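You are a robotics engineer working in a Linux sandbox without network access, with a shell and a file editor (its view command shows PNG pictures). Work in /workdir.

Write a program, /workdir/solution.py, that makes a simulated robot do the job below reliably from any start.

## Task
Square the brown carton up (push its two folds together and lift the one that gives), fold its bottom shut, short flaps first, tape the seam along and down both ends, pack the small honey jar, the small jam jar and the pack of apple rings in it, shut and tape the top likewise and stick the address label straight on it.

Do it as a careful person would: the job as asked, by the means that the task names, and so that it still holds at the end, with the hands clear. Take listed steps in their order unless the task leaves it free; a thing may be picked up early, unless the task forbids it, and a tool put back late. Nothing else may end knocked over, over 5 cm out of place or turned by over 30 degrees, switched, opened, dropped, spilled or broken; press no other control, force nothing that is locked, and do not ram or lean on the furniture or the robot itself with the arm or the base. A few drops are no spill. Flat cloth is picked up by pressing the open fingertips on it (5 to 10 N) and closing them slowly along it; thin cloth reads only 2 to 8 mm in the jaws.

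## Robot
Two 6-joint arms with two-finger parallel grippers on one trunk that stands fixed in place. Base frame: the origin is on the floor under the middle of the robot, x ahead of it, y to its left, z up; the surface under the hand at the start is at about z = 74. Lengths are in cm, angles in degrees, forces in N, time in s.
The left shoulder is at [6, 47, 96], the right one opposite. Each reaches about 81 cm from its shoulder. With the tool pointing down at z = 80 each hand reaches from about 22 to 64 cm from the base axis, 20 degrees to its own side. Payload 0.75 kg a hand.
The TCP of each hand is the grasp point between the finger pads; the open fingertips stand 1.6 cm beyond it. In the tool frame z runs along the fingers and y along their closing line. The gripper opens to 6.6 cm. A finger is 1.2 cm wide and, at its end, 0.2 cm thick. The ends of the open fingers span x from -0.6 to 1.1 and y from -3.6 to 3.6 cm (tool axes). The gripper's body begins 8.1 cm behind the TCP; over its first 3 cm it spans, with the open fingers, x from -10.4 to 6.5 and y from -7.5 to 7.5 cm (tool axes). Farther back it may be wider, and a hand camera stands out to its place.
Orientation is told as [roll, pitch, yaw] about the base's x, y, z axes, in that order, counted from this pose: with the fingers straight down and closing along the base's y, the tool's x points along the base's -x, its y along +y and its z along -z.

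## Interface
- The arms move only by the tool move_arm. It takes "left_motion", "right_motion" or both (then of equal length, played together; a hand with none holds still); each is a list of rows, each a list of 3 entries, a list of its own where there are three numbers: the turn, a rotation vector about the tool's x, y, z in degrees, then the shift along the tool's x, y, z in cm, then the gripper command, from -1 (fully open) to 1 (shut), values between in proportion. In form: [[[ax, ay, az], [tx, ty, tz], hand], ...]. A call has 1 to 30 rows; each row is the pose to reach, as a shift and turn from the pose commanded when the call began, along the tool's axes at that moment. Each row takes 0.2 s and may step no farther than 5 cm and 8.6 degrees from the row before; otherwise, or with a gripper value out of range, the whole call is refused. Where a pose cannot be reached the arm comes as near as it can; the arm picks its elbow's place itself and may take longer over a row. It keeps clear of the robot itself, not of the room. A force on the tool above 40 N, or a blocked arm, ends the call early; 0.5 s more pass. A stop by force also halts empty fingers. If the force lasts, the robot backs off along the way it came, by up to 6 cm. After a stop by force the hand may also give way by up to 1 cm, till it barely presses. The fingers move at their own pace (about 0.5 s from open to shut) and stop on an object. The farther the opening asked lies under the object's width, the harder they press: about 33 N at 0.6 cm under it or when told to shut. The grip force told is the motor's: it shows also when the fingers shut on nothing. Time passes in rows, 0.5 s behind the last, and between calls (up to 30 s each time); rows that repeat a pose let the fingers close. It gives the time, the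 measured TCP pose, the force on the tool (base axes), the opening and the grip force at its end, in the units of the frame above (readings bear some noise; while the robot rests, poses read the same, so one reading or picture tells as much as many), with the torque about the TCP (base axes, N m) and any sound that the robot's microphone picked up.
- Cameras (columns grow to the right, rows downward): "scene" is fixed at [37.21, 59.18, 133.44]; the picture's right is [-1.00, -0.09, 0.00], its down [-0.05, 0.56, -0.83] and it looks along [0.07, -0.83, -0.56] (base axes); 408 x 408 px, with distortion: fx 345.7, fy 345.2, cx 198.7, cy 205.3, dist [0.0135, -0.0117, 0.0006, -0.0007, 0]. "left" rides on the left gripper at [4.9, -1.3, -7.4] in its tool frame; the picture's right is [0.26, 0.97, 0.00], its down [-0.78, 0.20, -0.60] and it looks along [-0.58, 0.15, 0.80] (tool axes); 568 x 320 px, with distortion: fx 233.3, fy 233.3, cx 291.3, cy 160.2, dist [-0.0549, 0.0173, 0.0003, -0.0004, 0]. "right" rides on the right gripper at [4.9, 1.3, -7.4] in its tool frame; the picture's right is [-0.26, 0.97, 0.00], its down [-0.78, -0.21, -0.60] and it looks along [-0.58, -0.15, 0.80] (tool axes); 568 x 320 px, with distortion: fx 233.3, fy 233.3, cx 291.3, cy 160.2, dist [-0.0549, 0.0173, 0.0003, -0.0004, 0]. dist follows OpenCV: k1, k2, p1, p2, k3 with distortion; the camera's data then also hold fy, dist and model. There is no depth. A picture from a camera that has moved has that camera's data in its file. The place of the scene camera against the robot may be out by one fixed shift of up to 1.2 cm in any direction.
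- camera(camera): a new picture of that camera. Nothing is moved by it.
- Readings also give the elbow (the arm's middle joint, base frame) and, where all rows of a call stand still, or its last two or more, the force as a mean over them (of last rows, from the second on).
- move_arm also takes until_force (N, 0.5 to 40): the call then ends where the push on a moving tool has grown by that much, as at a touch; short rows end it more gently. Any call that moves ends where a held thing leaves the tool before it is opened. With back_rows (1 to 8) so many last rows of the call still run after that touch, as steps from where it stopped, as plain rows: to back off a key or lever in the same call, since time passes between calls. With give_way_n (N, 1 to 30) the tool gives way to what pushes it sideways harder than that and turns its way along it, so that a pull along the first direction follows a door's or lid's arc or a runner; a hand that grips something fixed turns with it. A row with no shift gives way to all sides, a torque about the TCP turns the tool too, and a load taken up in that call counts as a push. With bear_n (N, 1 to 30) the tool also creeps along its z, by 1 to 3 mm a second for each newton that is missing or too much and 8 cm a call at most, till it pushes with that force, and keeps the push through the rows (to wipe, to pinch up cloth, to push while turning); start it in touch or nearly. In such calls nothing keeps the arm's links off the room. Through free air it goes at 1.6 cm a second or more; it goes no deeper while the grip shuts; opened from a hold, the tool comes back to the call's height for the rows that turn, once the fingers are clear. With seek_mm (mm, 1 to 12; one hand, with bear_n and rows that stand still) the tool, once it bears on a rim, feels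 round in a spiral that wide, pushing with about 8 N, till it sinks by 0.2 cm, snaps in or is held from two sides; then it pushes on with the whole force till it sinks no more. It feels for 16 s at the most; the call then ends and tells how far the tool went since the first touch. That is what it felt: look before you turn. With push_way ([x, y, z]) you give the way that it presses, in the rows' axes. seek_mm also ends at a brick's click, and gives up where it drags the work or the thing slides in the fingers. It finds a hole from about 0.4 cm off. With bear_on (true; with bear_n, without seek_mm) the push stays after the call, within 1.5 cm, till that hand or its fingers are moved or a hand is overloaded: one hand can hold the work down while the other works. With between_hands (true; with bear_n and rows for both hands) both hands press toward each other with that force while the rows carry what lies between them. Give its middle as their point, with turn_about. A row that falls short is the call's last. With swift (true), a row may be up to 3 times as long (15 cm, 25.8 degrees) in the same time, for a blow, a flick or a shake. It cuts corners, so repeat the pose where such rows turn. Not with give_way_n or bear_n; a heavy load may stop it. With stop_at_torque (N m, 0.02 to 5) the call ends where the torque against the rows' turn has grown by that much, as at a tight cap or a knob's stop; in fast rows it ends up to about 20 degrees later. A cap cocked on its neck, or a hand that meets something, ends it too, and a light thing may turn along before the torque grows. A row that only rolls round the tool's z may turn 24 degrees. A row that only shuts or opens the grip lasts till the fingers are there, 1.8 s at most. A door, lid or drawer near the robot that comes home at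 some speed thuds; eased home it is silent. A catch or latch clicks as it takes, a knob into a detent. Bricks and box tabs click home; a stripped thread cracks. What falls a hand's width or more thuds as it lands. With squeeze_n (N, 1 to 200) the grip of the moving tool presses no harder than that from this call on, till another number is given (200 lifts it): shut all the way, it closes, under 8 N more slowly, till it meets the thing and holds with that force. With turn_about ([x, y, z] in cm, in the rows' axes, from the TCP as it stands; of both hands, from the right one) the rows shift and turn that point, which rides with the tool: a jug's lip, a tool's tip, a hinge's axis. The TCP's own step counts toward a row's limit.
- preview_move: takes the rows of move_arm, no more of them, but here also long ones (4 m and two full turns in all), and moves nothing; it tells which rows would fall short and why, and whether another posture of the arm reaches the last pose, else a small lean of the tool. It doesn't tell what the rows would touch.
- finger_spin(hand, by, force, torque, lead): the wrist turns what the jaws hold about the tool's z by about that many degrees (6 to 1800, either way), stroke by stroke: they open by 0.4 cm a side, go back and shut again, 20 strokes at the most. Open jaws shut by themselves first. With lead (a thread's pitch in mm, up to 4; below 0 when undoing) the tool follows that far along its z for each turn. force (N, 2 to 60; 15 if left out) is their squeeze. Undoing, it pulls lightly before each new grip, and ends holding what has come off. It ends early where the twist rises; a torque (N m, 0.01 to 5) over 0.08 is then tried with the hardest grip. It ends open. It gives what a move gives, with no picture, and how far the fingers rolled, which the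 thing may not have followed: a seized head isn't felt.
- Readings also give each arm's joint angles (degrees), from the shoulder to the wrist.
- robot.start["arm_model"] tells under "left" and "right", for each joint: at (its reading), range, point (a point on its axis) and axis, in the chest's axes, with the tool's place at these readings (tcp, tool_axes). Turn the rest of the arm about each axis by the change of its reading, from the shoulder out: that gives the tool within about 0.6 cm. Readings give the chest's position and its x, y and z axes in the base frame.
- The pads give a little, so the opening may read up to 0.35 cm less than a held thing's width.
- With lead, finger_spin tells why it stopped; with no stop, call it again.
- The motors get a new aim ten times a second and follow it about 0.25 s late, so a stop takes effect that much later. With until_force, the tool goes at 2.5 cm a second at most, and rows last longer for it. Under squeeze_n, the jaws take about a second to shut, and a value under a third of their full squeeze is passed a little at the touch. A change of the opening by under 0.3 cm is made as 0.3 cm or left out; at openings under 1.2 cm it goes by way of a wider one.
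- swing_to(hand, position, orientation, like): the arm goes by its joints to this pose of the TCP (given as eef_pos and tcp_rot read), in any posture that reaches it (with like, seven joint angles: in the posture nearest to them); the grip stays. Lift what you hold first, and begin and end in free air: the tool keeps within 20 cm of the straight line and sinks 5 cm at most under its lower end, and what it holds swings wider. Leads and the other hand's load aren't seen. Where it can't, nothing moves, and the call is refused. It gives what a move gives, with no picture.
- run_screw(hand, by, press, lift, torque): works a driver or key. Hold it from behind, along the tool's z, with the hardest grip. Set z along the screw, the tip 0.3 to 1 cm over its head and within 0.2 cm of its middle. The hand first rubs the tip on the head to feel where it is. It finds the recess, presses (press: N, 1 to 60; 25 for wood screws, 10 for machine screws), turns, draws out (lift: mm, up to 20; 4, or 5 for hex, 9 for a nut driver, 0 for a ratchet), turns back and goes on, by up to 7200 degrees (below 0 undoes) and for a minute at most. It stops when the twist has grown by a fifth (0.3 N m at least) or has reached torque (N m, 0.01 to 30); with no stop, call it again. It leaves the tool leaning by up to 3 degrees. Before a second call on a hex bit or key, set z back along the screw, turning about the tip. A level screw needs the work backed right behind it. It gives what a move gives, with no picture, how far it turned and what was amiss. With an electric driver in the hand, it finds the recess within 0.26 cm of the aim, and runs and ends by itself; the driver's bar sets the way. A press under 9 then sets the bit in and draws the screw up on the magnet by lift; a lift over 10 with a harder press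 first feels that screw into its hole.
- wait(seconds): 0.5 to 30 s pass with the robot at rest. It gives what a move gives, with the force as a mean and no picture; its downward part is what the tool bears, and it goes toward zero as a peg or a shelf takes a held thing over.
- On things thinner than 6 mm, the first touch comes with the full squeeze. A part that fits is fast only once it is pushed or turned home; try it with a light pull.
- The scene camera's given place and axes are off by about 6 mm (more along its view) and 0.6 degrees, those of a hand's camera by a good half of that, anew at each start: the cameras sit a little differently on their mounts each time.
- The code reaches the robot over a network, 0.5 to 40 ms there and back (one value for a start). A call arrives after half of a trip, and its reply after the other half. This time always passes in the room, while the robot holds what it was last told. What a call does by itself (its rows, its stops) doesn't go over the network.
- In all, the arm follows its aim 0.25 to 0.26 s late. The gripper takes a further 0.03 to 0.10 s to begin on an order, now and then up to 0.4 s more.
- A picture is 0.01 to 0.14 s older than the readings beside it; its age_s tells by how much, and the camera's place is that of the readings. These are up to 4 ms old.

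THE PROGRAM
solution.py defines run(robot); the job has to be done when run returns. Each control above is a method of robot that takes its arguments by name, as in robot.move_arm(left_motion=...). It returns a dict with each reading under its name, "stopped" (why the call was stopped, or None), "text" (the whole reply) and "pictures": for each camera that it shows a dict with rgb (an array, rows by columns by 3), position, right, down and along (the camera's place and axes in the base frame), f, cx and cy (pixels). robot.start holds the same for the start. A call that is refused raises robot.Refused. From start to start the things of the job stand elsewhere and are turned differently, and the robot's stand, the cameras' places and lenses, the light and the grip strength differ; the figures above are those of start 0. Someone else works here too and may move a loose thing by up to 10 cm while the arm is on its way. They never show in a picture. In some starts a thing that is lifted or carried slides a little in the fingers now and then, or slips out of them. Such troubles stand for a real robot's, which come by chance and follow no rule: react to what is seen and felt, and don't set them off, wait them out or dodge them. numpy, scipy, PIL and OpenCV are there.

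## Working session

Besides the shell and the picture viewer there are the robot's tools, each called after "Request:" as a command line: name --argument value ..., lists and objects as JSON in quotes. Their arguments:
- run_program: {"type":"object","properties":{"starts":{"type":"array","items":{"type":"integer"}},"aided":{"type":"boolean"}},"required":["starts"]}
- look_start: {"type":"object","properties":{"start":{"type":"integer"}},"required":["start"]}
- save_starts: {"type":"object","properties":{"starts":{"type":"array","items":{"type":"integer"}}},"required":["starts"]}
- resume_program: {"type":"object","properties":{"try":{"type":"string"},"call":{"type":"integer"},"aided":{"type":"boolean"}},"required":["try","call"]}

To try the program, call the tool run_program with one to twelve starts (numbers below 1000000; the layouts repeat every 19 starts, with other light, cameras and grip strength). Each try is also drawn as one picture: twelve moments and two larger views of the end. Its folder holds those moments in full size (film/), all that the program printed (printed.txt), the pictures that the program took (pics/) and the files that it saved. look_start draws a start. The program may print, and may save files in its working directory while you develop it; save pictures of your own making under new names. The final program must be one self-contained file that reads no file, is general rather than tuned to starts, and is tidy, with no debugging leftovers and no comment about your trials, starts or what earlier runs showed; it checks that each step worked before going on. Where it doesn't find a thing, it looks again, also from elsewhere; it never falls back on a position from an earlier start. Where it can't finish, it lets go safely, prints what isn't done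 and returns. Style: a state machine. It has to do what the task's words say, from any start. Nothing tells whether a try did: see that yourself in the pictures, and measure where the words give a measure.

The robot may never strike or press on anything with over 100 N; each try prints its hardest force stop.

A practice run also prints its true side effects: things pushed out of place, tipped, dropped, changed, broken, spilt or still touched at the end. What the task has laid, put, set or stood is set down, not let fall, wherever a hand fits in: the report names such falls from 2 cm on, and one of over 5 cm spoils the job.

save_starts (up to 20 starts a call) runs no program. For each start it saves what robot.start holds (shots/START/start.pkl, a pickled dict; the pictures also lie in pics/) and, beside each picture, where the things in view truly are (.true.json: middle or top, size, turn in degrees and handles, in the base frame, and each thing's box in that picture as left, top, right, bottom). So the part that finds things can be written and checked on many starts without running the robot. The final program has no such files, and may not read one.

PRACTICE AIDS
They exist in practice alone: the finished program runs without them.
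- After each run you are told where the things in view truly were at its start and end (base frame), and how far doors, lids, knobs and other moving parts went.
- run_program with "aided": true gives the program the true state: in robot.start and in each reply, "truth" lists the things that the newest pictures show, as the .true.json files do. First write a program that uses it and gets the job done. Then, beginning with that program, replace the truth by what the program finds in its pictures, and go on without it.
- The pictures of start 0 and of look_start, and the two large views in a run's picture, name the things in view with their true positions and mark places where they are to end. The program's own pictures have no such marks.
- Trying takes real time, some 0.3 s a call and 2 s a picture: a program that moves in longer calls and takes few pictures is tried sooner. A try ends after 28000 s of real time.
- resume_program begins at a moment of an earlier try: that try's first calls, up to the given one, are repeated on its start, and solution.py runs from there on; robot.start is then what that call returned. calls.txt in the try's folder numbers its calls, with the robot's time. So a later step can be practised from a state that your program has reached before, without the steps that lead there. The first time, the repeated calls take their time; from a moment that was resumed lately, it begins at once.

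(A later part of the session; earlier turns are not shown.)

```bash
cd /workdir; cat dev/src/f_bench.py
```

```text
# ---------------------------------------------------------------- getting about and finding things

TABLE_TOP = (pose((40, 0, TABLE - 10)), vec(60, 100, 10), 0)
FURNITURE = [(pose((-10, 0, 60)), vec(25, 70, 23.5), 1.6),  # the robot's base
             (pose((6, -47, 86)), vec(0, 0, 6), 8.5),  # the foot of its right arm
             (pose((70, -12, TABLE), ry(22)) @ pose((10, 0, 15)), vec(10, 36, 20), 0),  # the placard behind the work
             (pose((60, -106, 90)), vec(40, 30, 45), 0)]  # the counter on the right, and what stands on it
WORK_ZONE = vec(40, -16, 82)

Hold = collections.namedtuple("Hold", "what pose least")  # what a hand holds, where it took it, and its least width


def supported(support, least=25, share=0.55):
    """Whether enough of an outline was found where the model puts it."""
    found, open_view = np.sum(support, axis=0)
    return found >= least and found >= share * open_view


def zone_round(place, span):
    return [(middle - span, middle + span) for middle in place[:2]]


def merit(result):
    """The samples of its outline that a fit has found, less those that it has missed."""
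    found, open_view = np.sum(result[2], axis=0)
    return 2 * found - open_view


class Bench:
    """The robot together with what it knows of the things on the table."""

    def __init__(self, robot):
        self.rig = Rig(robot)
        self.arms = self.rig.arms
        self.eyes = Eyes(self.rig)
        self.perches = {}
        self.places = {}  # of the things, by name
        self.carton = None  # the carton's place as the last step should have left it,
        self.before = None  # and as it was last seen
        self.pictures = []  # in which it was last seen
        self.doubted = None  # its place when a glance last failed to confirm it
        self.lost = set()  # things that are no longer at their places
        self.astray = set()  # goods that have slipped from a hand or are not found standing
        self.contents = []  # the solids of what is packed, in the carton's frame
        self.holds = {}  # by hand

    @property
    def lying(self):
        return len(self.carton) == 4

    @property
    def frame(self):
        """Of the lying carton the middle as it lay flat, of the standing one the middle of its rim."""
        return planar(*self.carton[:3 if self.lying else 4])

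    # ------------------------------------------------------------ room to move

    def solids(self, without=()):
        return FURNITURE + [solid for thing in THINGS if thing.name in self.places and thing not in without
                            for solid in thing.solids(self.places[thing.name])]

    def carton_solids(self):
        return [] if self.carton is None else [carton_solid(carton_model(self.carton))]

    def room(self, hand, poses, solids, gap=OPEN):
        """The least room that a hand has at some poses; six degrees of reach count as a centimetre."""
        slack = min(self.arms[hand].slack(M) for M in poses) / 6
        return slack if slack < -1 else min(slack, clearance(np.vstack([apply(M, hand_points(gap)) for M in poses]), solids))

    def travel(self, hand, way):
        other = self.arms[HANDS[hand == "left"]]
        M, joints, _ = other.chain(other.q)
        fore = pose((joints[2] + joints[3]) / 2, aim(joints[3] - joints[2], Z + X))
        body = [(M @ pose((-3, 0, -14)), vec(10, 7.5, 6.5), 1), (M @ pose((0, 0, -3)), vec(2, 4, 4.6), 1), (fore, vec(0, 0, 15), 5)]
        self.rig.travel(hand, way, [TABLE_TOP] + self.solids() + self.carton_solids() + body)

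    def open_air(self, hand, M, floor=93):
        """Whether a pose is easy to take and well above everything on the table."""
        arm = self.arms[hand]
        q, points = arm.solve(M), apply(M, hand_points())
        return arm.margin(q) > 8 and q[4] > 20 and np.all(points > (16, -66, floor)) and points[:, 0].max() < 60

    def choose_perches(self, scene):
        """For each idle hand a pose from which it sees the work without hiding it from the scene camera."""
        zone = cv2.convexHull(scene.project(grid([26, 56], [-38, 0], [TABLE, 91]))[0].astype(np.float32))
        for hand, ys in (("left", (36, 44, 52)), ("right", (-28, -34))):
            arm, options = self.arms[hand], []
            for offset in grid([-20, -10, 0, 10], ys, [22, 30, 38, 46]):
                for roll in heading(offset) + vec(40, 90, 140):
                    M = self.eyes.viewpoint(hand, WORK_ZONE, offset, roll)
                    if self.open_air(hand, M, 98):
                        q = arm.solve(M)
                        pixels = scene.project(np.vstack([arm.body(q), np.linspace(arm.shoulder, arm.chain(q)[1][2], 12)]))[0]
                        inside = vec(*(cv2.pointPolygonTest(zone, (float(u), float(v)), True) for u, v in pixels))
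                        options.append((np.maximum(inside + 12, 0).mean() + np.linalg.norm(offset) / 20 + abs(q[[3, 5]]).sum() / 300, M))
            self.perches[hand] = min(options, key=lambda option: option[0])[1]

    def perched(self, hand):
        return np.all(vec(*distance(self.arms[hand].tool, self.perches[hand])) < (5, 12))

    def park(self, *hands):
        for hand in hands:
            if not self.perched(hand):
                self.travel(hand, [self.perches[hand]])
            if self.arms[hand].jaws != OPEN:
                self.rig.go(hand, jaws=OPEN, hold=1, squeeze_n=200)

    def withdraw(self, hand):
        """Draw an empty hand back and up from whatever it touches."""
        M = self.arms[hand].tool
        if apply(M, hand_points())[:, 2].min() < 96:
            self.rig.go(hand, [M, shifted(backed(M, 2), Z), shifted(backed(M, 5), 8 * Z)], 0, step=1.5)

    # ------------------------------------------------------------ holding

    def miss(self, hand):
        """Where a hand's fingertips are, from where they were sent."""
        arm = self.arms[hand]
        return apply(arm.tool, Z * TIP) - apply(arm.goal, Z * TIP)

    def grip(self, hand, what, squeeze, least, most):
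        """Shut a hand on something of a known width."""
        self.holds[hand] = Hold(what, self.arms[hand].goal, least)
        self.rig.go(hand, jaws=0, hold=6, squeeze_n=squeeze)
        if self.arms[hand].gap > most:
            self.release(hand, OPEN)
            raise Trouble(f"the {hand} hand has not met the {what} as it should")
        self.check_grip(hand)

    def holding(self, hand):
        return hand in self.holds and self.arms[hand].gap >= self.holds[hand].least

    def check_grip(self, hand):
        if not self.holding(hand):
            raise Trouble(f"the {hand} hand, open by {self.arms[hand].gap} cm, does not hold the {self.holds[hand].what}")

    def release(self, hand, jaws):
        del self.holds[hand]
        self.rig.go(hand, jaws=min(jaws, OPEN), hold=3, squeeze_n=200)

    # ------------------------------------------------------------ looking

    def look(self):
        """Pictures from the scene camera and from each hand that rests on its perch."""
        return [self.eyes.take(eye) for eye in ["scene"] + [hand for hand in HANDS if self.perched(hand)]]

    def views(self, hand, target, count, reach=(34, 44), side=Z, scatter=0, slant=45):
        """Pictures of a target's side from postures that differ as much as they can."""
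        arm, chance, options = self.arms[hand], self.eyes.chance, []
        floor = 93 if self.carton is None or self.lying and self.carton[3] < 20 else 102
        for _ in range(900):
            offset = rz(chance.uniform(0, 360)) @ ry(chance.uniform(0, slant)) @ Z * chance.uniform(*reach)
            M = self.eyes.viewpoint(hand, target + scatter * chance.uniform((-1, -1, 0), (1, 1, 0)), offset, chance.uniform(0, 360))
            if unit(offset) @ side > 0.4 and self.open_air(hand, M, floor):
                options.append((M, arm.solve(M) * (2, 1, 1, 1, 1.5, 0.4)))
        chosen = options[:1]
        while 0 < len(chosen) < count:
            chosen.append(max(options, key=lambda option: min(np.linalg.norm(option[1] - q) for _, q in chosen)))
        pictures = []
        for M, _ in sorted(chosen, key=lambda option: option[1][5]):
            self.travel(hand, [M])
            pictures.append(self.eyes.take(hand))
        return pictures

    def find_flat(self, pictures):
        """The place of the flat carton, or None."""
        place, _, support = max((fit(CARTON, lying_carton, place, (3, 3, 8), pictures, reaches=(22, 14, 9, 6, 4, 3))
                                 for place in search(CARTON, lying_carton, ((30, 66), (-40, 10)), range(-150, -29, 10), pictures)), key=merit)
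        return place if supported(support, 50) else None

    def fit_carton(self, guess):
        if len(guess) == 4:
            return fit(CARTON, lying_carton, guess, (2, 2, 5, 10), self.pictures)
        guess = np.r_[guess[:3], RIM_ON_BOTTOM if on_bottom(guess) else RIM_ON_FLAPS, guess[4:]]
        return fit(CARTON, standing_carton, guess, (2, 2, 5, 0.15, 3, 10, 10, 10, 10), self.pictures)

    def match_carton(self):
        """The best fit of the carton: it is as the last step should have left it, or as before, or somewhere around."""
        guesses = [self.carton] + ([] if np.array_equal(self.carton, self.before) else [self.before])
        best = max(map(self.fit_carton, guesses), key=merit)
        if supported(best[2], share=0.7):
            return best
        if self.lying:
            guesses += [np.r_[self.carton[:3], corner] for corner in (2, 25, 50, 90) if abs(corner - self.carton[3]) > 12]
        starts = [np.r_[start, guess[3:]] for guess in guesses
                  for start in search(CARTON, lambda place: carton_model(np.r_[place, guess[3:]]), zone_round(guess, 15),
                                      guess[2] + np.arange(-90, 90, 15), self.pictures, 2)]
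        return max(best, *map(self.fit_carton, starts), key=merit)

    def find_carton(self):
        """Renew the carton's place. If it does not show, and the hands are idle, they look for it from other sides."""
        self.pictures = self.look()
        place, _, support = self.match_carton()
        if not supported(support) and all(map(self.perched, HANDS)):
            self.pictures = []
            for hand in HANDS:
                self.pictures += self.views(hand, vec(*self.carton[:2], 82), 2)
                self.park(hand)
            place, _, support = self.match_carton()
        if not supported(support):
            raise Trouble("the carton is not found")
        if len(place) > 4 and not -160 < place[2] < 20:
            place = np.r_[place[:2], wrap(place[2] + 70, 180) - 70, place[3:5], np.roll(place[5:], 2)]
        self.carton, self.before = place, place.copy()

    def confirm_carton(self, leeway=1.2):
        """See by a glance that the carton is as it should be. A doubt that a good look has laid to rest is not raised again."""
        self.pictures = self.look()
        place, _, support = self.fit_carton(self.carton)
        off = np.any(abs(place - self.carton)[:4] > vec(1, 1, 4, 6) * leeway) or not supported(support, 0, 0.45)
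        known = self.doubted is not None and len(self.doubted) == len(place) and np.all(abs(self.doubted - self.carton)[:4] < (0.7, 0.7, 2, 5))
        if off and support[:, 1].sum() > 40 and not known:
            self.doubted = self.carton.copy()
            raise Trouble("the carton is not as it should be")

    def approach(self, hand, way):
        """Bring a hand to the start of a way at the carton, which may have been moved meanwhile."""
        self.travel(hand, way)
        self.confirm_carton()

    def gone(self, thing):
        """Whether the latest pictures show that a thing is no longer at its place."""
        before = self.places[thing.name]
        pictures = self.unhidden(self.pictures, before)
        if not pictures:
            return False
        place, _, support = fit(thing.parts, thing.model, before, (1, 1, 5, 0.1), pictures, reaches=(6, 4, 3))
        shares = [found / open_view for found, open_view in support if open_view >= 12]
        return bool(shares) and (max(shares) < 0.55 or np.linalg.norm(place[:2] - before[:2]) > 1.5)

    def unhidden(self, pictures, place):
        """Those pictures in which the carton does not stand in the way to a place."""
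        target = vec(*place[:2], TABLE + 5)
        solids = carton_panels(carton_model(self.carton)) if self.in_carton(place) else self.carton_solids()
        return [picture for picture in pictures if not solids or clearance(np.linspace(target, picture.pose[:3, 3], 40), solids) > 1.5]

    def in_carton(self, place):
        return self.carton is not None and on_bottom(self.carton) and np.all(abs(apply(inverse(self.frame), (*place[:2], 0))[:2]) < (10, 7))

    def refine(self, thing, place, pictures, spread=(1.5, 1.5, 10, 0.4), reaches=(9, 6, 4, 3, 3)):
        """The thing's place near the given one, how well the pictures show it there, and their support."""
        pictures = self.unhidden(pictures, place) or pictures
        place, _, support = fit(thing.parts, thing.model, place, spread, pictures, reaches=reaches)
        alike = np.mean([likeness(picture, thing.parts, thing.model(place), np.zeros((1, 3))) for picture in pictures])
        return place, max(alike, 0) * support[:, 0].sum(), support

    def best_match(self, thing, zone, pictures):
        """The place in a zone at which the pictures best show a thing, and how well they do. No two goods share a place."""
        others = [self.places[name] for name in set(PACKING) & set(self.places) - self.lost - {thing.name}]
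        taken = [place[:2] for place in others + [apply(self.frame, M[:3, 3]) for M, _, _ in self.contents] if thing.name in PACKING]

        def best(starts):
            options = (self.refine(thing, np.r_[start, thing.foot], pictures) for start in starts)
            return max(((place, quality * all(np.linalg.norm(place[:2] - spot) > 4 for spot in taken)) for place, quality, _ in options),
                       key=lambda option: option[1])

        place = best(search(thing.parts, thing.model, zone, thing.yaws, pictures, 3 + len(taken)))[0]
        return best(place[:3] + rz(place[2]) @ shift for shift in (0 * X, 2.5 * X, -2.5 * X, 2.5 * Y, -2.5 * Y, 180 * Z))

    def find_things(self, things, hand):
        """Look for things where they were last or where such things stand, then all over the table."""
        missing = list(things)
        for attempt in range(3):
            known = [self.places[thing.name][:2] for thing in missing if thing.name in self.places]
            target = np.mean(known or np.transpose(missing[0].zone), axis=0)
            pictures = [self.eyes.take("scene")] + self.views(hand, vec(*target, 78), 4, (32 + 4 * attempt, 40 + 4 * attempt))
            for thing in list(missing):
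                zone = zone_round(self.places[thing.name], 15) if thing.name in self.places else thing.zone
                place, quality = self.best_match(thing, WHOLE_TABLE if attempt == 2 else zone, pictures)
                if quality > thing.quality:
                    self.places[thing.name] = place
                    self.lost.discard(thing.name)
                    missing.remove(thing)
            self.park(hand)
            if not missing:
                return
        self.astray |= {thing.name for thing in missing} & set(PACKING) & set(self.places)
        raise Trouble("not found: " + ", ".join(thing.name for thing in missing))

    def best_kind(self, kinds, zone, pictures):
        """Of the ways in which a thing may lie, the one that the pictures best show in a zone; its place, and whether to believe it."""
        kind, place, quality = max(((kind, *self.best_match(kind, zone, pictures)) for kind in kinds), key=lambda option: option[2])
        return kind, place, quality > kind.quality

    def find_fallen(self, kinds, hand):
        """Look all around where a thing fell, then closely at the likeliest spot. Returns which of its kinds lies there."""
        place = self.places[kinds[0].name]
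        for span, count in ((32, 7), (5, 4)):
            pictures = [self.eyes.take("scene")] + self.views(hand, vec(*place[:2], 78), count, scatter=span / 2)
            zone = [np.clip(ends, *limits) for ends, limits in zip(zone_round(place, span), WHOLE_TABLE)]
            kind, place, found = self.best_kind(kinds, zone, pictures)
        if not found:
            raise Trouble(f"the fallen {kind.name} is not found")
        self.places[kind.name] = place
        return kind

    def close_look(self, thing, hand):
        """Renew a thing's place from the hand that hovers over it. Returns by how much that moves it."""
        before = self.places[thing.name]
        pictures = [self.eyes.take("scene"), self.eyes.take(hand)]
        place, _, support = self.refine(thing, before, pictures, (1, 1, 5, 0.1), (14, 9, 6, 4, 3))
        if not supported(support[-1:], 7, 0.35):
            self.find_things([thing], hand)
            raise Trouble(f"the {thing.name} had to be looked for anew")
        self.places[thing.name] = place
        return planar(*place) @ inverse(planar(*before))

    def tape_seen(self):
        """For spots along the tape's track, from the near wall over the top to the far wall: whether they differ from the card beside them."""
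        track = np.r_[-13.3, -11.6, np.linspace(-9, 9, 10), 11.6, 13.3]
        u = np.clip(track, -10.35, 10.35)
        spots = np.stack(np.broadcast_arrays(u[:, None], vec(-4.2, -1, 1, 4.2), (CARD + abs(u) - abs(track))[:, None]), -1)
        normals = np.where((abs(track) > 10.35)[:, None], np.sign(u)[:, None] * X, Z)
        contrast = np.zeros(len(track))
        for picture in self.pictures:
            pixels, seen = picture.project(apply(self.frame, spots))
            rays = apply(inverse(self.frame), picture.pose[:3, 3]) - spots[:, 0]
            facing = (rays * normals).sum(1) > 0.12 * np.linalg.norm(rays, axis=1)
            light = np.log(picture.sample(picture.rgb, pixels) + 5)
            light -= light.mean(2, keepdims=True)
            differences = np.linalg.norm(light[:, [1, 2]] - light[:, [0, 3]], axis=2).min(1)
            contrast = np.maximum(contrast, differences * (facing & seen.all(1) & (picture.share("dark", pixels).max(1) < 0.5)))
        return contrast
```

```bash
cd /workdir; cat dev/src/d_things.py dev/src/e_poses.py
```

```text
# ---------------------------------------------------------------- the things

CARD = 0.35
FLAP = 7.15
HINGE = (4.8, 4.42)  # height of the long and of the short flaps' creases over the middle of the walls


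def carton_parts():
    parts = []
    for i in range(4):
        half = (10.0, 7.0)[i % 2]
        parts.append(block((-half, half), (-HINGE[i % 2], HINGE[i % 2]), (-CARD, 0), "card", 0.8))
        parts += [block((-half + (0.05, 0.39)[i % 2], half - (0.05, 0.39)[i % 2]), (0, FLAP), (-CARD / 2, CARD / 2), "card", 0.8)] * 2
    return parts


CARTON = carton_parts()


def carton_places(M, corner, upper, lower):
    """Poses of the walls and flaps. M lies in the middle of the tube with y along it, corner is the
    angle between the walls, upper and lower are the angles of the flaps toward +y and -y."""
    c, s = cos(corner), sin(corner)
    places = []
    walls = [((-7 * c, 0, -7 * s), 0), ((10, 0, 0), corner), ((7 * c, 0, 7 * s), 180), ((-10, 0, 0), 180 + corner)]
    for i, (middle, turn) in enumerate(walls):
        wall = M @ pose(middle, ry(-turn))
        places += [wall, wall @ pose((0, HINGE[i % 2], -CARD / 2), rx(upper[i])),
                   wall @ pose((0, -HINGE[i % 2], -CARD / 2), rz(180) @ rx(lower[i]))]
    return places


def lying_carton(place):
    """The carton on its front wall, from x, y and yaw of its middle when flat, and the angle of its corners."""
    corner = place[3] if len(place) > 3 else 2
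    M = planar(*place[:3]) @ pose((7 * cos(corner) - 7, 0, CARD + 7 * sin(corner)))
    return carton_places(M, corner, [0] * 4, [0] * 4)


RIM_ON_FLAPS, RIM_ON_BOTTOM = TABLE + 16.75, TABLE + 9.9
FAR_LONG, FAR_SHORT, NEAR_LONG, NEAR_SHORT = 5, 6, 7, 8  # the upper flaps at +w, +u, -w and -u
LONGS, SHORTS = [FAR_LONG, NEAR_LONG], [FAR_SHORT, NEAR_SHORT]


def on_bottom(place):
    return len(place) > 4 and place[3] < RIM_ON_BOTTOM + 3


def standing_carton(place):
    """The upright carton, from x, y, yaw and height of its rim, its corners' angle and its upper flaps' angles."""
    M = planar(*place[:4]) @ pose((0, 0, -HINGE[0]), rx(90))
    return carton_places(M, place[4], place[5:], [90 * on_bottom(place)] * 4)


def carton_model(place):
    return standing_carton(place) if len(place) > 4 else lying_carton(place)


def carton_points(places):
    return np.vstack([apply(M, part.points[::3]) for part, M in zip(CARTON, places)])


def carton_panels(places):
    """A block for each wall and flap, thickened on the outside."""
    return [(M @ pose(part.points.mean(0) - 1.5 * Z), np.ptp(part.points, axis=0) / 2 + 1.5 * Z, 0) for part, M in zip(CARTON, places)]


def carton_solid(places):
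    """A block around the whole carton."""
    points = apply(inverse(places[0]), carton_points(places))
    return places[0] @ pose((points.min(0) + points.max(0)) / 2), np.ptp(points, axis=0) / 2, 0


class Thing:
    """A rigid thing on the table. Its place is x, y, yaw and the height of its foot."""

    def __init__(self, name, parts, solids, yaws, zone, quality, foot=TABLE, lie=np.eye(4)):
        self.name, self.parts, self.shapes, self.yaws, self.zone, self.foot = name, parts, solids, yaws, zone, foot
        self.quality = quality  # that a find must have to be believed
        self.lie = lie  # how it is turned over

    def model(self, place):
        return [planar(*np.r_[place, self.foot][:4]) @ self.lie] * len(self.parts)

    def solids(self, place):
        return [(self.model(place)[0] @ pose(middle), vec(*half), radius) for middle, half, radius in self.shapes]


LEFT_ZONE, RIGHT_ZONE, WHOLE_TABLE = ((25, 66), (-10, 32)), ((33, 64), (-60, -28)), ((22, 74), (-78, 42))
JAR_SOLID = [((0, 0, 2.4), (0, 0, 2.4), 2.5), ((0, 0, 3.4), (1.8, 1.8, 3.4), 0)]

GUN = Thing("tape gun",
            [drum(3.4, 0.85, 5.4, (0.5, 5.3), "orange"), drum(3.4, 0.85, 3.7, (0.5, 5.45), "red"),
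             block((-15.35, -2.6), (-2.77, -0.67), (1.4, 4.4), "red")],
            [((3.4, 0.85, 2.9), (2.2, 5.4, 2.9), 0), ((3.4, 0.85, 2.9), (5.4, 2.2, 2.9), 0), ((3.4, 0.85, 2.9), (4.2, 4.2, 2.9), 0),
             ((11.2, -3.6, 2.9), (4.2, 2.7, 2.9), 0), ((-9.3, -1.72, 2.2), (6.1, 1.2, 2.2), 0)],
            range(-50, 51, 10), RIGHT_ZONE, 100)
GUN_PLATE = Prism([(-3.9, -3.5), (14.2, -5.8), (14.6, -4.9), (6.7, 2.1), (-3.9, 2.1)], 0, 0.4, "hidden")
FALLEN_GUNS = GUN_ON_PLATE, GUN_ON_ROLL, GUN_ON_EDGE = [
    Thing(GUN.name, GUN.parts + [GUN_PLATE], GUN.shapes, range(-180, 180, 20), WHOLE_TABLE, 70, lie=pose(height * Z, R) @ pose(-2.9 * Z))
    for height, R in ((2.9, np.eye(3)), (2.7, ry(-3.7) @ rx(180)), (5.6, ry(-23.5) @ rx(-90)))]
HONEY = Thing("honey jar", [drum(0, 0, 2.35, (5.5, 6.8), "yellow"), drum(0, 0, 2.45, (0, 5.2), "hidden")],
              JAR_SOLID, [0], LEFT_ZONE, 12, TABLE + 0.8)
JAM = Thing("jam jar", [drum(0, 0, 2.38, (5.5, 6.8), "pale"), drum(0, 0, 2.4, (4.1, 5.2), "red"), drum(0, 0, 2.45, (0, 4.1), "hidden")],
            JAR_SOLID, [0], LEFT_ZONE, 20, TABLE + 0.8)
PACK = Thing("pack of apple rings",
             [block((-3.95, 3.95), (-2.25, 2.25), (0, 7), "cream", 0.4), drum(2.26, -0.47, 1.13, (6.5, 7.01), "red")]
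             + [block(ends, (-2.24, 2.24), (0, 6.99), "green", 0.4) for ends in ((-4, -3.9), (3.9, 4))],
             [((0, 0, 3.5), (4, 2.25, 3.5), 0)], range(-180, 180, 20), LEFT_ZONE, 110, TABLE + 0.8)
JAR_LABEL, JAR_ON_SIDE = drum(0, 0, 2.45, (0.95, 4.5), "hidden"), pose((-3.4, 0, 2.45), ry(90))
TOPPLED = {thing: Thing(thing.name, parts, thing.shapes, range(-180, 180, 30), WHOLE_TABLE, max(thing.quality, 25), lie=lie)
           for thing, parts, lie in (
    (HONEY, [drum(0, 0, 2.35, ends, "yellow") for ends in ((0.1, 0.95), (4.5, 6.8))] + [JAR_LABEL], JAR_ON_SIDE),
    (JAM, [drum(0, 0, 2.4, ends, "red") for ends in ((0.1, 0.95), (4.5, 5.6))] + [JAR_LABEL, drum(0, 0, 2.38, (5.6, 6.8), "pale")], JAR_ON_SIDE),
    (PACK, PACK.parts[:1] + PACK.parts[2:], pose((0, 3.5, 2.25), rx(90))))}
BOARD = Thing("board", [block((-5, 5), (-10, 10), (0, 0.8), "blue"), block((-2.5, 2.5), (-9.6, 9.6), (0.8, 7.6), "hidden")],
              [((0, 0, 0.4), (5, 10, 0.4), 0)], range(-90, 90, 10), LEFT_ZONE, 45)
FEEDER = Thing("label feeder", [block((-3.2, 3.2), (-4.8, 4.8), (7.45, 7.5), "paper", 0.4), block((-6, 6), (-1.6, 9.4), (0, 7.2), "slate")],
               [((0, 3.5, 3.75), (6, 5.9, 3.75), 0), ((0, 0, 7.4), (3.2, 4.8, 0.2), 0)], range(-140, -39, 10), LEFT_ZONE, 70)
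LABEL = [block((-4.8, 4.8), (-3.2, 3.2), (0, 0.05), "paper", 0.4)]
GOODS = (HONEY, JAM, PACK)
THINGS = (GUN, FEEDER, BOARD) + GOODS


# ---------------------------------------------------------------- hand poses, in the carton's frame

HALF_OPEN = 4.0


def leaning(lean, toward, camera):
    """Fingers down, then leaned to point toward a direction, with the hand's camera on a given side."""
    return aim(-Z * cos(lean) + toward * sin(lean), camera)


def flank(point, R, back, side=1):
    """The tool pose in which the fingers' narrow edge touches a point some way back from their tips."""
    return pose(point - R @ vec(side * (0.6 + 0.34 * back), 0, TIP - back), R)


def fold_stop(corner, lean=20, slide=0.0):
    """The left hand as a stop for the fold that stays on the table. It leans away from the rising wall."""
    lean = np.interp(corner, [45, 85, 95], [lean, 42, 47])
    return flank(vec(slide - 16.8, 0, 0.15 + 1.2 * sin(lean) + 0.4 * ramp(corner, 45, 55)), leaning(lean, X, -X), 0, -1)


def fold_lift(corner, slide=0.0):
    """The right hand on the fold that rises. Near upright it presses from above, so that the tube does not slide away."""
    fold = vec(slide + 2.8 + 14 * cos(corner) + CARD * sin(corner), 0, 0.2 + 14.45 * sin(corner))
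    R = leaning(np.interp(corner, [8, 30, 85, 95, 112, 130], [26, 20, -22, -35, -35, -25]), -X, X)
    return flank(fold, R, np.interp(corner, [5, 30, 85, 95], [0, 1.6, 1.6, 2.1]), -1)


def flap_pinch(turn):
    """The way in which the right hand takes the uppermost bottom flap of the lying tube."""
    return [tip(vec(0, -6.7, 14.5) - back * rz(turn) @ Y, rz(turn) @ rx(-dip) @ aim(Y, X)) for dip, back in ((25, 7.5), (12, 3.5), (0, 0))]


def flap_edge(hinge, out, angle):
    """The outer corner of a flap's free edge; out is the direction in which its wall faces."""
    return hinge + FLAP * (Z * cos(angle) - out * sin(angle)) + CARD * (out * cos(angle) + Z * sin(angle))


def short_hook(end, angle):
    """The shut right hand hooked over the short flap at an end (1 or -1)."""
    out, lean = X * end, np.interp(angle, [62, 104], [50, 0])
    slope = max(lean + 17, angle)
    point = flap_edge(out * 10 - Z * 0.38, out, angle) + 2.2 * (out * sin(slope) - Z * cos(slope)) + 0.2 * (out * cos(angle) + Z * sin(angle))
    return tip(point, leaning(lean, out, -Y))


def shorts_hold(height, u=-5.0):
    """The open right hand with a fingertip on each short flap."""
    R = leaning(18, -X, -Y)
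    return tip(vec(u, -2.8, height) - 3.4 * R[:, 1] * np.sign(R[2, 1]), R)


def long_ramp(side, angle):
    """A shut hand lying across the long flap of a side (1 or -1) like a ramp that wedges it inward."""
    ahead = unit(vec(side, -side, 0))
    R = leaning(90 - np.interp(angle, [42, 58, 80], [0, 16, 32]), ahead, -Z - ahead)
    return flank(flap_edge(vec(-7.7, 7, 0) if side > 0 else vec(3.5, -7, 0), Y * side, angle), R, 2.2)


def longs_hold(angle):
    """The left hand with a fingertip on each long flap, and its opening."""
    M = tip(vec(-6, 0, 5.1 * cos(angle) + CARD * sin(angle)), aim(X - 1.3 * Z, -Z))
    return M, min(2 * (7 - 5.1 * sin(angle) + CARD * cos(angle)) - 0.4, OPEN)


def side_hold(height, w=5.5):
    """The shut left hand on the top, beside the tape gun's track."""
    return tip(vec(-2, w, height), aim(unit(X - Y) - Z, -Z))


def corner_grip(end, pitch, away=0.0):
    """An open hand astride an upright edge, in the frame of the point that the carton is turned about."""
    inward = end * unit(Y - X)
    return tip(end * vec(8.02, -5.02, 0) - inward * (away + 0.8 * max(sin(pitch), 0)), aim(inward * cos(pitch) - Z * sin(pitch), Z))


NOSE = vec(14.2, -5.1, 0)  # the gun's roller, in the frame of the gun's middle
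GUN_GRIP = tip(vec(-4.4, -1.72, -0.9), aim(-Z, X))
GUN_POINTS = np.vstack([apply(pose((0, 0, -2.9)), part.points[::3]) for part in GUN.parts])
HANGING = vec(55, 0, 0, 0, 0)


def gun_in_hand(seat):
    """The gun's pose in the tool frame, from the angle by which it has swung down between the fingertips,
    how far it has slid along and across its handle, and its two small turns."""
    hang, along, across, roll, turn = seat
    return about(vec(0, 0, 1.2), -Y, hang) @ inverse(GUN_GRIP) @ twist(vec(along, 0, across, roll, 0, turn))


def handle_grip(G, along, lean):
    """A hand on the handle of the gun that lies at G. Its camera is on that side of the handle which has to end up behind."""
    ahead = unit(G[:3, 0] * (1, 1, 0))
    return tip(apply(G, (along, -1.72, 2.9)) - 0.5 * Z, leaning(lean, ahead, -ahead * G[2, 2]))


def gun_at(u, z, tilt):
    """The gun with its roller over the seam; with no tilt it hangs straight down."""
    R = np.column_stack([-Z, X, -Y]) @ rz(tilt)
    return pose(vec(u, 0, z) - R @ NOSE, R)


def grasp(top, yaw, lean, depth):
    """A hand that takes a thing from above, with its fingertips some way below the thing's top."""
    return pose(top, rz(yaw)) @ tip(-depth * Z, ry(lean) @ DOWN)


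def jar_grip(lean, camera):
    """In a jar's own frame, a hand that takes it from the side which is up when it lies; its camera is on one side (1 or -1) of the fingers."""
    return pose(4 * Z, leaning(lean, X, camera * X + camera * Z))


# For each of the goods: its height, its width in the jaws, the squeeze that it takes, and where it goes in the
# carton: u, w and yaw, the lean of the hand that holds it, and the tilt that keeps that hand off the flaps.
Good = collections.namedtuple("Good", "height width squeeze u w yaw lean tilt")
PACKING = {HONEY.name: Good(6.8, 4.7, 15, -4.6, 3.8, 0, -4, 11),
           JAM.name: Good(6.8, 4.7, 15, -3.7, -1.9, 8, 12, 10.5),
           PACK.name: Good(7.0, 4.5, 8, 3.9, 1.1, -7, 0, -8)}


def packed_foot(good):
    """A thing's pose as it touches the carton's floor."""
    return pose((good.u, good.w, 2.4 * abs(sin(good.tilt)) - 9.05), rz(good.yaw + 90) @ rx(good.tilt))


def packed_grasp(good):
    """The right hand as it stands a thing on the carton's floor."""
    return packed_foot(good) @ grasp(good.height * Z, 0, good.lean, 2.2)


# The stages of a stroke with the tape gun: the roller's u and z, the gun's tilt, and the push along u and z.
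TO_WALL = [(15, 3, -40, 0, 0), (13, -2.1, -62, 0, 0)]
ON_WALL = [(11.5, -2.1, -62, 0, 0), (11.5, -2.1, -62, -6, 0)]
UP_WALL = [(11.5, -1.5, -68, -5, 4), (11.5, 0.5, -68, -5, 4)]
ONTO_TOP = [(10.3, 2.2, -45, -5, 1), (9.3, 1.7, -25, -4, -4), (7, 1.5, -10, -3, -7), (2, 1.5, -10, -3, -9)]
ALONG_TOP = [(-4, 1.5, 0, -2, -8), (-9.3, 1.5, 25, -1, -7)]
OVER_EDGE = [(-10.8, 1.4, 45, 0, -6), (-11.4, 0.4, 60, 5, -5)]
DOWN_WALL = [(-11.5, -0.4, 69, 8, -3), (-11.5, -2, 69, 8, -2), (-11.5, -4.3, 64, 8, -1)]
CUT = [(-10.35 - max(1.15, 2.3 * cos(tilt) - 1.3 * sin(tilt)), -4.6, tilt, 4, -2) for tilt in (55, 45, 35, 25)]
AWAY = [(-15, -5, 20, 0, 0), (-16, 8, 0, 0, 0)]

LABEL_SPOT = pose((0, 3.3, CARD))  # in the label's own frame, x runs from its free end to its far end
LABEL_PINCH = tip(vec(-3.3, 0, 0), aim(X * cos(20) - Z * sin(20), Y))  # one finger over and one under the free end


def label_press(x, height=0.0):
    """The right hand with its fingertips side by side on the label."""
    return tip(vec(x, 0, height + 0.1), leaning(10, -X, X))
```

```bash
cd /workdir; grep -n "def best_of" -A22 dev/src/a_geometry.py; grep -n "def glide_way" -A22 dev/src/b_robot.py; grep -n "def slack" -A10 dev/src/b_robot.py; grep -n "def play" -A48 dev/src/b_robot.py; cat dev/x_drop.py; cat dev/harness.py
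```

```text
133:def best_of(candidates, cost, rooms, enough):
134-    """The candidate that leaves most room, counted up to enough, for the least cost; and that room.
135-
136-    rooms(candidate) yields the room that is left in each respect.
137-    """
138-    best, best_room, best_value = None, -99.0, -np.inf
139-    for candidate in sorted(candidates, key=cost):
140-        room, price = enough, cost(candidate)
141-        if room - price <= best_value:
142-            break
143-        for value in rooms(candidate):
144-            room = min(room, value)
145-            if room - price <= best_value:
146-                break
147-        else:
148-            best, best_room, best_value = candidate, room, room - price
149-    return best, best_room
171:    def glide_way(self, A, B):
172-        return [self.forward(q) for q in self.between(A, B)]
173-
174-    def body(self, q, gap=OPEN):
175-        """Points on the hand and along the forearm."""
176-        M, joints, _ = self.chain(q)
177-        fore = np.linspace(joints[3], joints[2], 6)
178-        return np.vstack([apply(M, hand_points(gap)), fore - 3.5 * Z, fore + 3 * Y, fore - 3 * Y])
179-
180-    def commands(self, targets):
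181-        """The poses to command so that the tool gets to each target's pose and exerts its load there."""
182-        q, trend, out = self.q, self.trend, []
183-        for M, load, _ in targets:
184-            new = self.reach(M, q)
185-            moving = abs(new - q) > 0.06
186-            trend, q = np.where(moving, np.sign(new - q), trend), np.where(moving, new, q)
187-            _, joints, axes = self.chain(new)
188-            torque = np.cross(axes, M[:3, 3] - joints) @ load[:3] / 100 + axes @ load[3:]
189-            lead = new - self.offset + self.SAG + self.PLAY * trend + torque / self.STIFFNESS
190-            out.append((self.as_told(np.clip(lead, self.LOW + 0.1, self.HIGH - 0.1)), trend))
191-        return out
192-
193-    def stations(self, poses, loads, jaws):
131:    def slack(self, M):
132-        """Degrees by which a pose lies within reach and away from the straight wrist."""
133-        q = self.solve(M)
134-        return min(self.margin(q * (1, 1, 1, 0, 1, 0)), q[4] - 6)
135-
136-    def reach(self, M, near):
137-        """Joint angles within the limits for a tool pose; where need be, the tool leans about its fingertips."""
138-        q = self.solve(M, near)
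139-        if self.margin(q) >= 1:
140-            return q
141-
281:    def play(self, targets, insist, options):
282-        """Send the targets as rows. Returns None, or the target to go on from after a harmless stop."""
283-        commands = {hand: self.arms[hand].commands(way) for hand, way in targets.items()}
284-        last, rows = {hand: self.arms[hand].command for hand in targets}, []
285-        for i in range(len(next(iter(targets.values())))):
286-            parts = max(np.max(vec(*distance(last[hand], commands[hand][i][0])) / (4.9, 8.4)) for hand in targets)
287-            for s in np.linspace(0, 1, int(parts) + 2)[1:]:
288-                rows.append((i, {hand: blend(last[hand], commands[hand][i][0], s) for hand in targets}))
289-            last = rows[-1][1]
290-        for first in range(0, len(rows), 30):
291-            batch, motions = rows[first:first + 30], {}
292-            for hand in targets:
293-                steps = [(inverse(self.arms[hand].command) @ poses[hand], targets[hand][i][2]) for i, poses in batch]
294-                motions[f"{hand}_motion"] = [[to_rotvec(D[:3, :3]).tolist(), D[:3, 3].tolist(), float(1 - 2 * np.clip(jaws / OPEN, 0, 1))]
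295-                                             for D, jaws in steps]
296-            reply = self.call("move_arm", **motions, **options)
297-            cut = reply["stopped"] or next((line for line in reply["text"].splitlines() if "hand out of reach" in line), None)
298-            row = re.search(r"stopped in row (\d+)", cut or "")
299-            i, poses = batch[min(int(row[1]), len(batch)) - 1 if row else -1]
300-            for hand in targets:
301-                arm = self.arms[hand]
302-                (arm.goal, arm.load, arm.jaws), arm.command, arm.trend = targets[hand][i], poses[hand], commands[hand][i][1]
303-                if cut:
304-                    arm.rest()
305-            empty = cut and all(targets[hand][i][2] > 0.5 for hand in targets if f"({hand} hand)" in cut)
306-            if cut and (empty if "left the tool" in cut else insist):
307-                return i
308-            if cut:
309-                raise Stopped(cut)
310-        return None
311-
312-    def free(self, hand, joints, solids, gap=OPEN):
313-        """The least clearance from the solids while the joints go straight from each posture to the next."""
314-        arm = self.arms[hand]
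315-        between = [q for a, b in zip(joints, joints[1:]) for q in np.linspace(a, b, int(abs((b - a) * (3, 3, 2, 1, 1, 0.7)).max() / 9) + 2)]
316-        return min(clearance(arm.body(q, gap), solids) for q in between)
317-
318-    def travel(self, hand, way, solids):
319-        """Swing through free air to the first pose of a way, in the posture that suits all of it."""
320-        arm = self.arms[hand]
321-        goal = arm.posture(way)
322-        inward = [vec(0, 0, 0), vec(0, 0, 8), vec(-3, 0, 16), vec(-6, arm.shoulder[1] / 5, 22), vec(-10, arm.shoulder[1] / 2.5, 25)]
323-        ends = [[q for q in (arm.solve(shifted(arm.forward(end), d), end) for d in inward) if arm.margin(q) > 0] or [end] for end in (arm.q, goal)]
324-        needed = min(3.0, *(clearance(arm.body(q), solids) - 0.3 for q in (arm.q, goal)))
325-        best = None
326-        for i, j in sorted(itertools.product(*(range(len(e)) for e in ends)), key=lambda pair: (max(pair), sum(pair))):
327-            joints = [arm.q, ends[0][i], ends[1][j], goal]
328-            room = self.free(hand, joints, solids)
329-            if best is None or room > best[0]:
def experiment(job,px):
    s=job; rng=np.random.default_rng(int(px.start['left_eef_pos'][0]*100)); t0=time.time()
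    def step(st):
        px.state=st; new=s.step(st); report(job,px,st,new,time.time()-t0); pickle.dump(px.log,open('log.pkl','wb')); return new
    def gun():
        t=px.seen['red tape gun']; return '%s yaw %.0f tilt %.0f'%(f1(apply(job.dev_T,t['centre'])),t['yaw'],t.get('tilt',0))
    ff=type(s).find_fallen
    def g(self,*a):
        k=ff(self,*a); say('   found',FALLEN_GUNS.index(k),f1(s.places[GUN.name]),'true',gun(),'home',f1(s.gun_home[:3])); return k
    type(s).find_fallen=g
    step('survey'); step('take_stock')
    for k in range(3):
        px.state='drop'; F=planar(39,-17,-50,RIM_ON_FLAPS if rng.random()<.5 else RIM_ON_BOTTOM)
        M=s.grip_gun(); ahead=M[:3,0]; top=shifted(M,25*Z+6*ahead); mode=rng.integers(4)
        s.rig.go("right",[shifted(M,13*Z+4*ahead),top],3*Z,step=1)
        if mode:
            s.rig.go("right",about(top[:3,3],np.cross(Z,ahead),-25)@top); s.rig.go("right",hold=6,squeeze_n=200)
            way=s.arms['right'].glide_way(s.arms['right'].goal,F@gun_at(17,8,0)@inverse(gun_in_hand(HANGING)))
            s.rig.glide('right',way[max(1,int(len(way)*mode/3)-1)])
        say('DROP',mode,f0(s.arms['right'].tool[:3,3]))
        s.rig.go('right',jaws=OPEN,hold=4,squeeze_n=200); s.rig.go('right',jaws=0,hold=4)
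        state='recover'; s.visits.clear()
        for i in range(14):
            state=step(state)
            if state not in('recover','assess','fetch_gun','topple_gun','return_gun','take_stock') or state=='assess' and not s.gun_fallen: break
        say('RESULT',k,'OK' if not s.gun_fallen else 'FAIL',gun()); _print(k,'OK' if not s.gun_fallen else 'FAIL')
        if s.gun_fallen or time.time()-t0>1700: break
import pickle,sys,time,copy,traceback,warnings; warnings.simplefilter('ignore')
sys.path.insert(0,'/workdir/dev')
import lib as L
cv2.setNumThreads(1)
_print=print; _full=open('full.txt','w')
def say(*a): _print(*a,file=_full,flush=True)
def print(*a,**k):
    e=sys.exc_info()
    if e[0]: say('   at',[(x.name,x.lineno) for x in traceback.extract_tb(e[2])][1:6],'' if issubclass(e[0],Trouble) else 'BUG %r'%e[1])
    say('>>',*a)
    if 'quiet' not in OPTIONS: _print(str(a[0])[:100])
np.set_printoptions(precision=1,suppress=True,linewidth=170)
class Proxy:
    def __init__(s,robot,n=0):
        s.r=robot; s.start=robot.start; s.Refused=robot.Refused; s.n=n; s.log=[]; s.truth=robot.start.get('truth',[]); s.seen={}; s.fresh={}; s.last=robot.start; s.state=''; s.heard=''
    def __getattr__(s,name):
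        def f(**k):
            s.n+=1
            try: r=getattr(s.r,name)(**k)
            except s.Refused as e: say('  !!',s.n,name,'refused',str(e)[:150]); raise
            if 'clock' in r: s.last=r
            if 'truth' in r:
                s.truth=r['truth']
                if name=='camera':
                    for t in s.truth:
                        o=s.seen.get(t['name'])
                        if o and 'centre' in t and not t['name'].endswith(('flap','wall','apple','top')) and np.linalg.norm(np.subtract(o['centre'],t['centre']))>1.5: say('     moved',s.n,t['name'],f0(o['centre']),f0(t['centre']),t.get('yaw'),t.get('tilt',''))
                    s.seen.update({t['name']:t for t in s.truth}); s.fresh.update({t['name']:t for t in s.truth})
            if name in('move_arm','swing_to'): s.fresh={}
            fr=sys._getframe(1); who=[]
            while fr:
                if isinstance(fr.f_locals.get('self'),Job) and fr.f_code.co_name not in('step','g'): who.append('%s:%d'%(fr.f_code.co_name,fr.f_lineno))
                fr=fr.f_back
            e=dict(kind='pic' if name=='camera' else name,n=s.n,t=time.time(),reply={a:b for a,b in r.items() if a not in('text','pictures')},last={a:b for a,b in s.last.items() if a not in('text','pictures','truth')},who=who,state=s.state,cam=k.get('camera'))
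            if name!='camera': e['reply'].pop('truth',0)
            else:
                d=r['pictures'][k['camera']]; e['file']='p%03d_%s_%s.png'%(s.n,k['camera'],s.state); cv2.imwrite(e['file'],d['rgb'][...,::-1]); e['reply']['pictures']={k['camera']:{a:b for a,b in d.items() if a!='rgb'}}
            e['goal']={h:a.goal for h,a in s.job.arms.items()}; e['load']={h:a.load for h,a in s.job.arms.items()}
            if len(s.log): s.log[-1].update(goal=e['goal'],load=e['load'],tool={h:a.tool for h,a in s.job.arms.items()})
            s.log.append(e)
            x=[l for l in r.get('text','').split('\n') if l.startswith(('stopped','heard')) or 'out of reach' in l]
            s.heard+=''.join(w.strip()[0] for l in x if l.startswith('heard') for w in l[6:].split(',') if w.strip() in('rip','snap'))+('.' if s.state=='tape' and name=='move_arm' else '')
            x=[l for l in x if not re.fullmatch(r'heard: (rip|snap|, )*',l)]
            if x: say('  !!',s.n,who[-1] if who else '',re.sub(r' \(the readings.*|the force on the tool passed its limit|stopped in ','',' | '.join(x))[:130])
            return r
        return f
def snapshot(job):
    return dict(job={k:v for k,v in vars(job).items() if k not in('rig','arms','eyes','pictures','visits','good','gun_kind')},visits=dict(job.visits),good=job.good and job.good.name,holds={h:tuple(v) for h,v in job.holds.items()},
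        arms={h:vars(a) for h,a in job.arms.items()},eyes={k:v for k,v in vars(job.eyes).items() if k not in('rig','arms')},seen=job.rig.robot.seen)
exec(open('/workdir/dev/report.py').read())
def run(robot):
    snap=pickle.load(open(OPTIONS['resume'],'rb')) if 'resume' in OPTIONS else None
    px=Proxy(robot,snap['n'] if snap else 0); state='survey'
    if snap: px.start=snap['start']; px.seen=snap['seen']
    job=px.job=Job(px); hook_job(job,px); t0=time.time()
    if snap: restore(job,snap); state=OPTIONS.get('goto',snap['state']); px.last=snap['last']
    else: pickle.dump(px.start,open('start.pkl','wb'))
    def dump():
        d=snapshot(job); d['job'].pop('holds'); pickle.dump(dict(d,n=px.n,state=state,start=dict(px.start,pictures={k:dict(v,rgb=None) for k,v in px.start['pictures'].items()}),last={a:b for a,b in px.last.items() if a!='pictures'}),open('snap_%04d_%s.pkl'%(px.n,state),'wb'))
        pickle.dump(px.log,open('log.pkl','wb'))
    try:
        if 'exp' in OPTIONS:
            exec(open('/workdir/'+OPTIONS['exp']).read(),globals()); px.state='exp'; state=experiment(job,px) or 'done'
        while state not in('done',OPTIONS.get('stop')):
            if time.time()-t0>60*float(OPTIONS.get('minutes',75)): print('OUT OF TIME'); break
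            dump(); px.state=state; new=job.step(state)
            try: report(job,px,state,new,time.time()-t0)
            except Exception: traceback.print_exc(file=_full)
            state=new
    except Exception as e: print('CRASH',px.n,state,repr(e)[:90])
    finally: dump()
```

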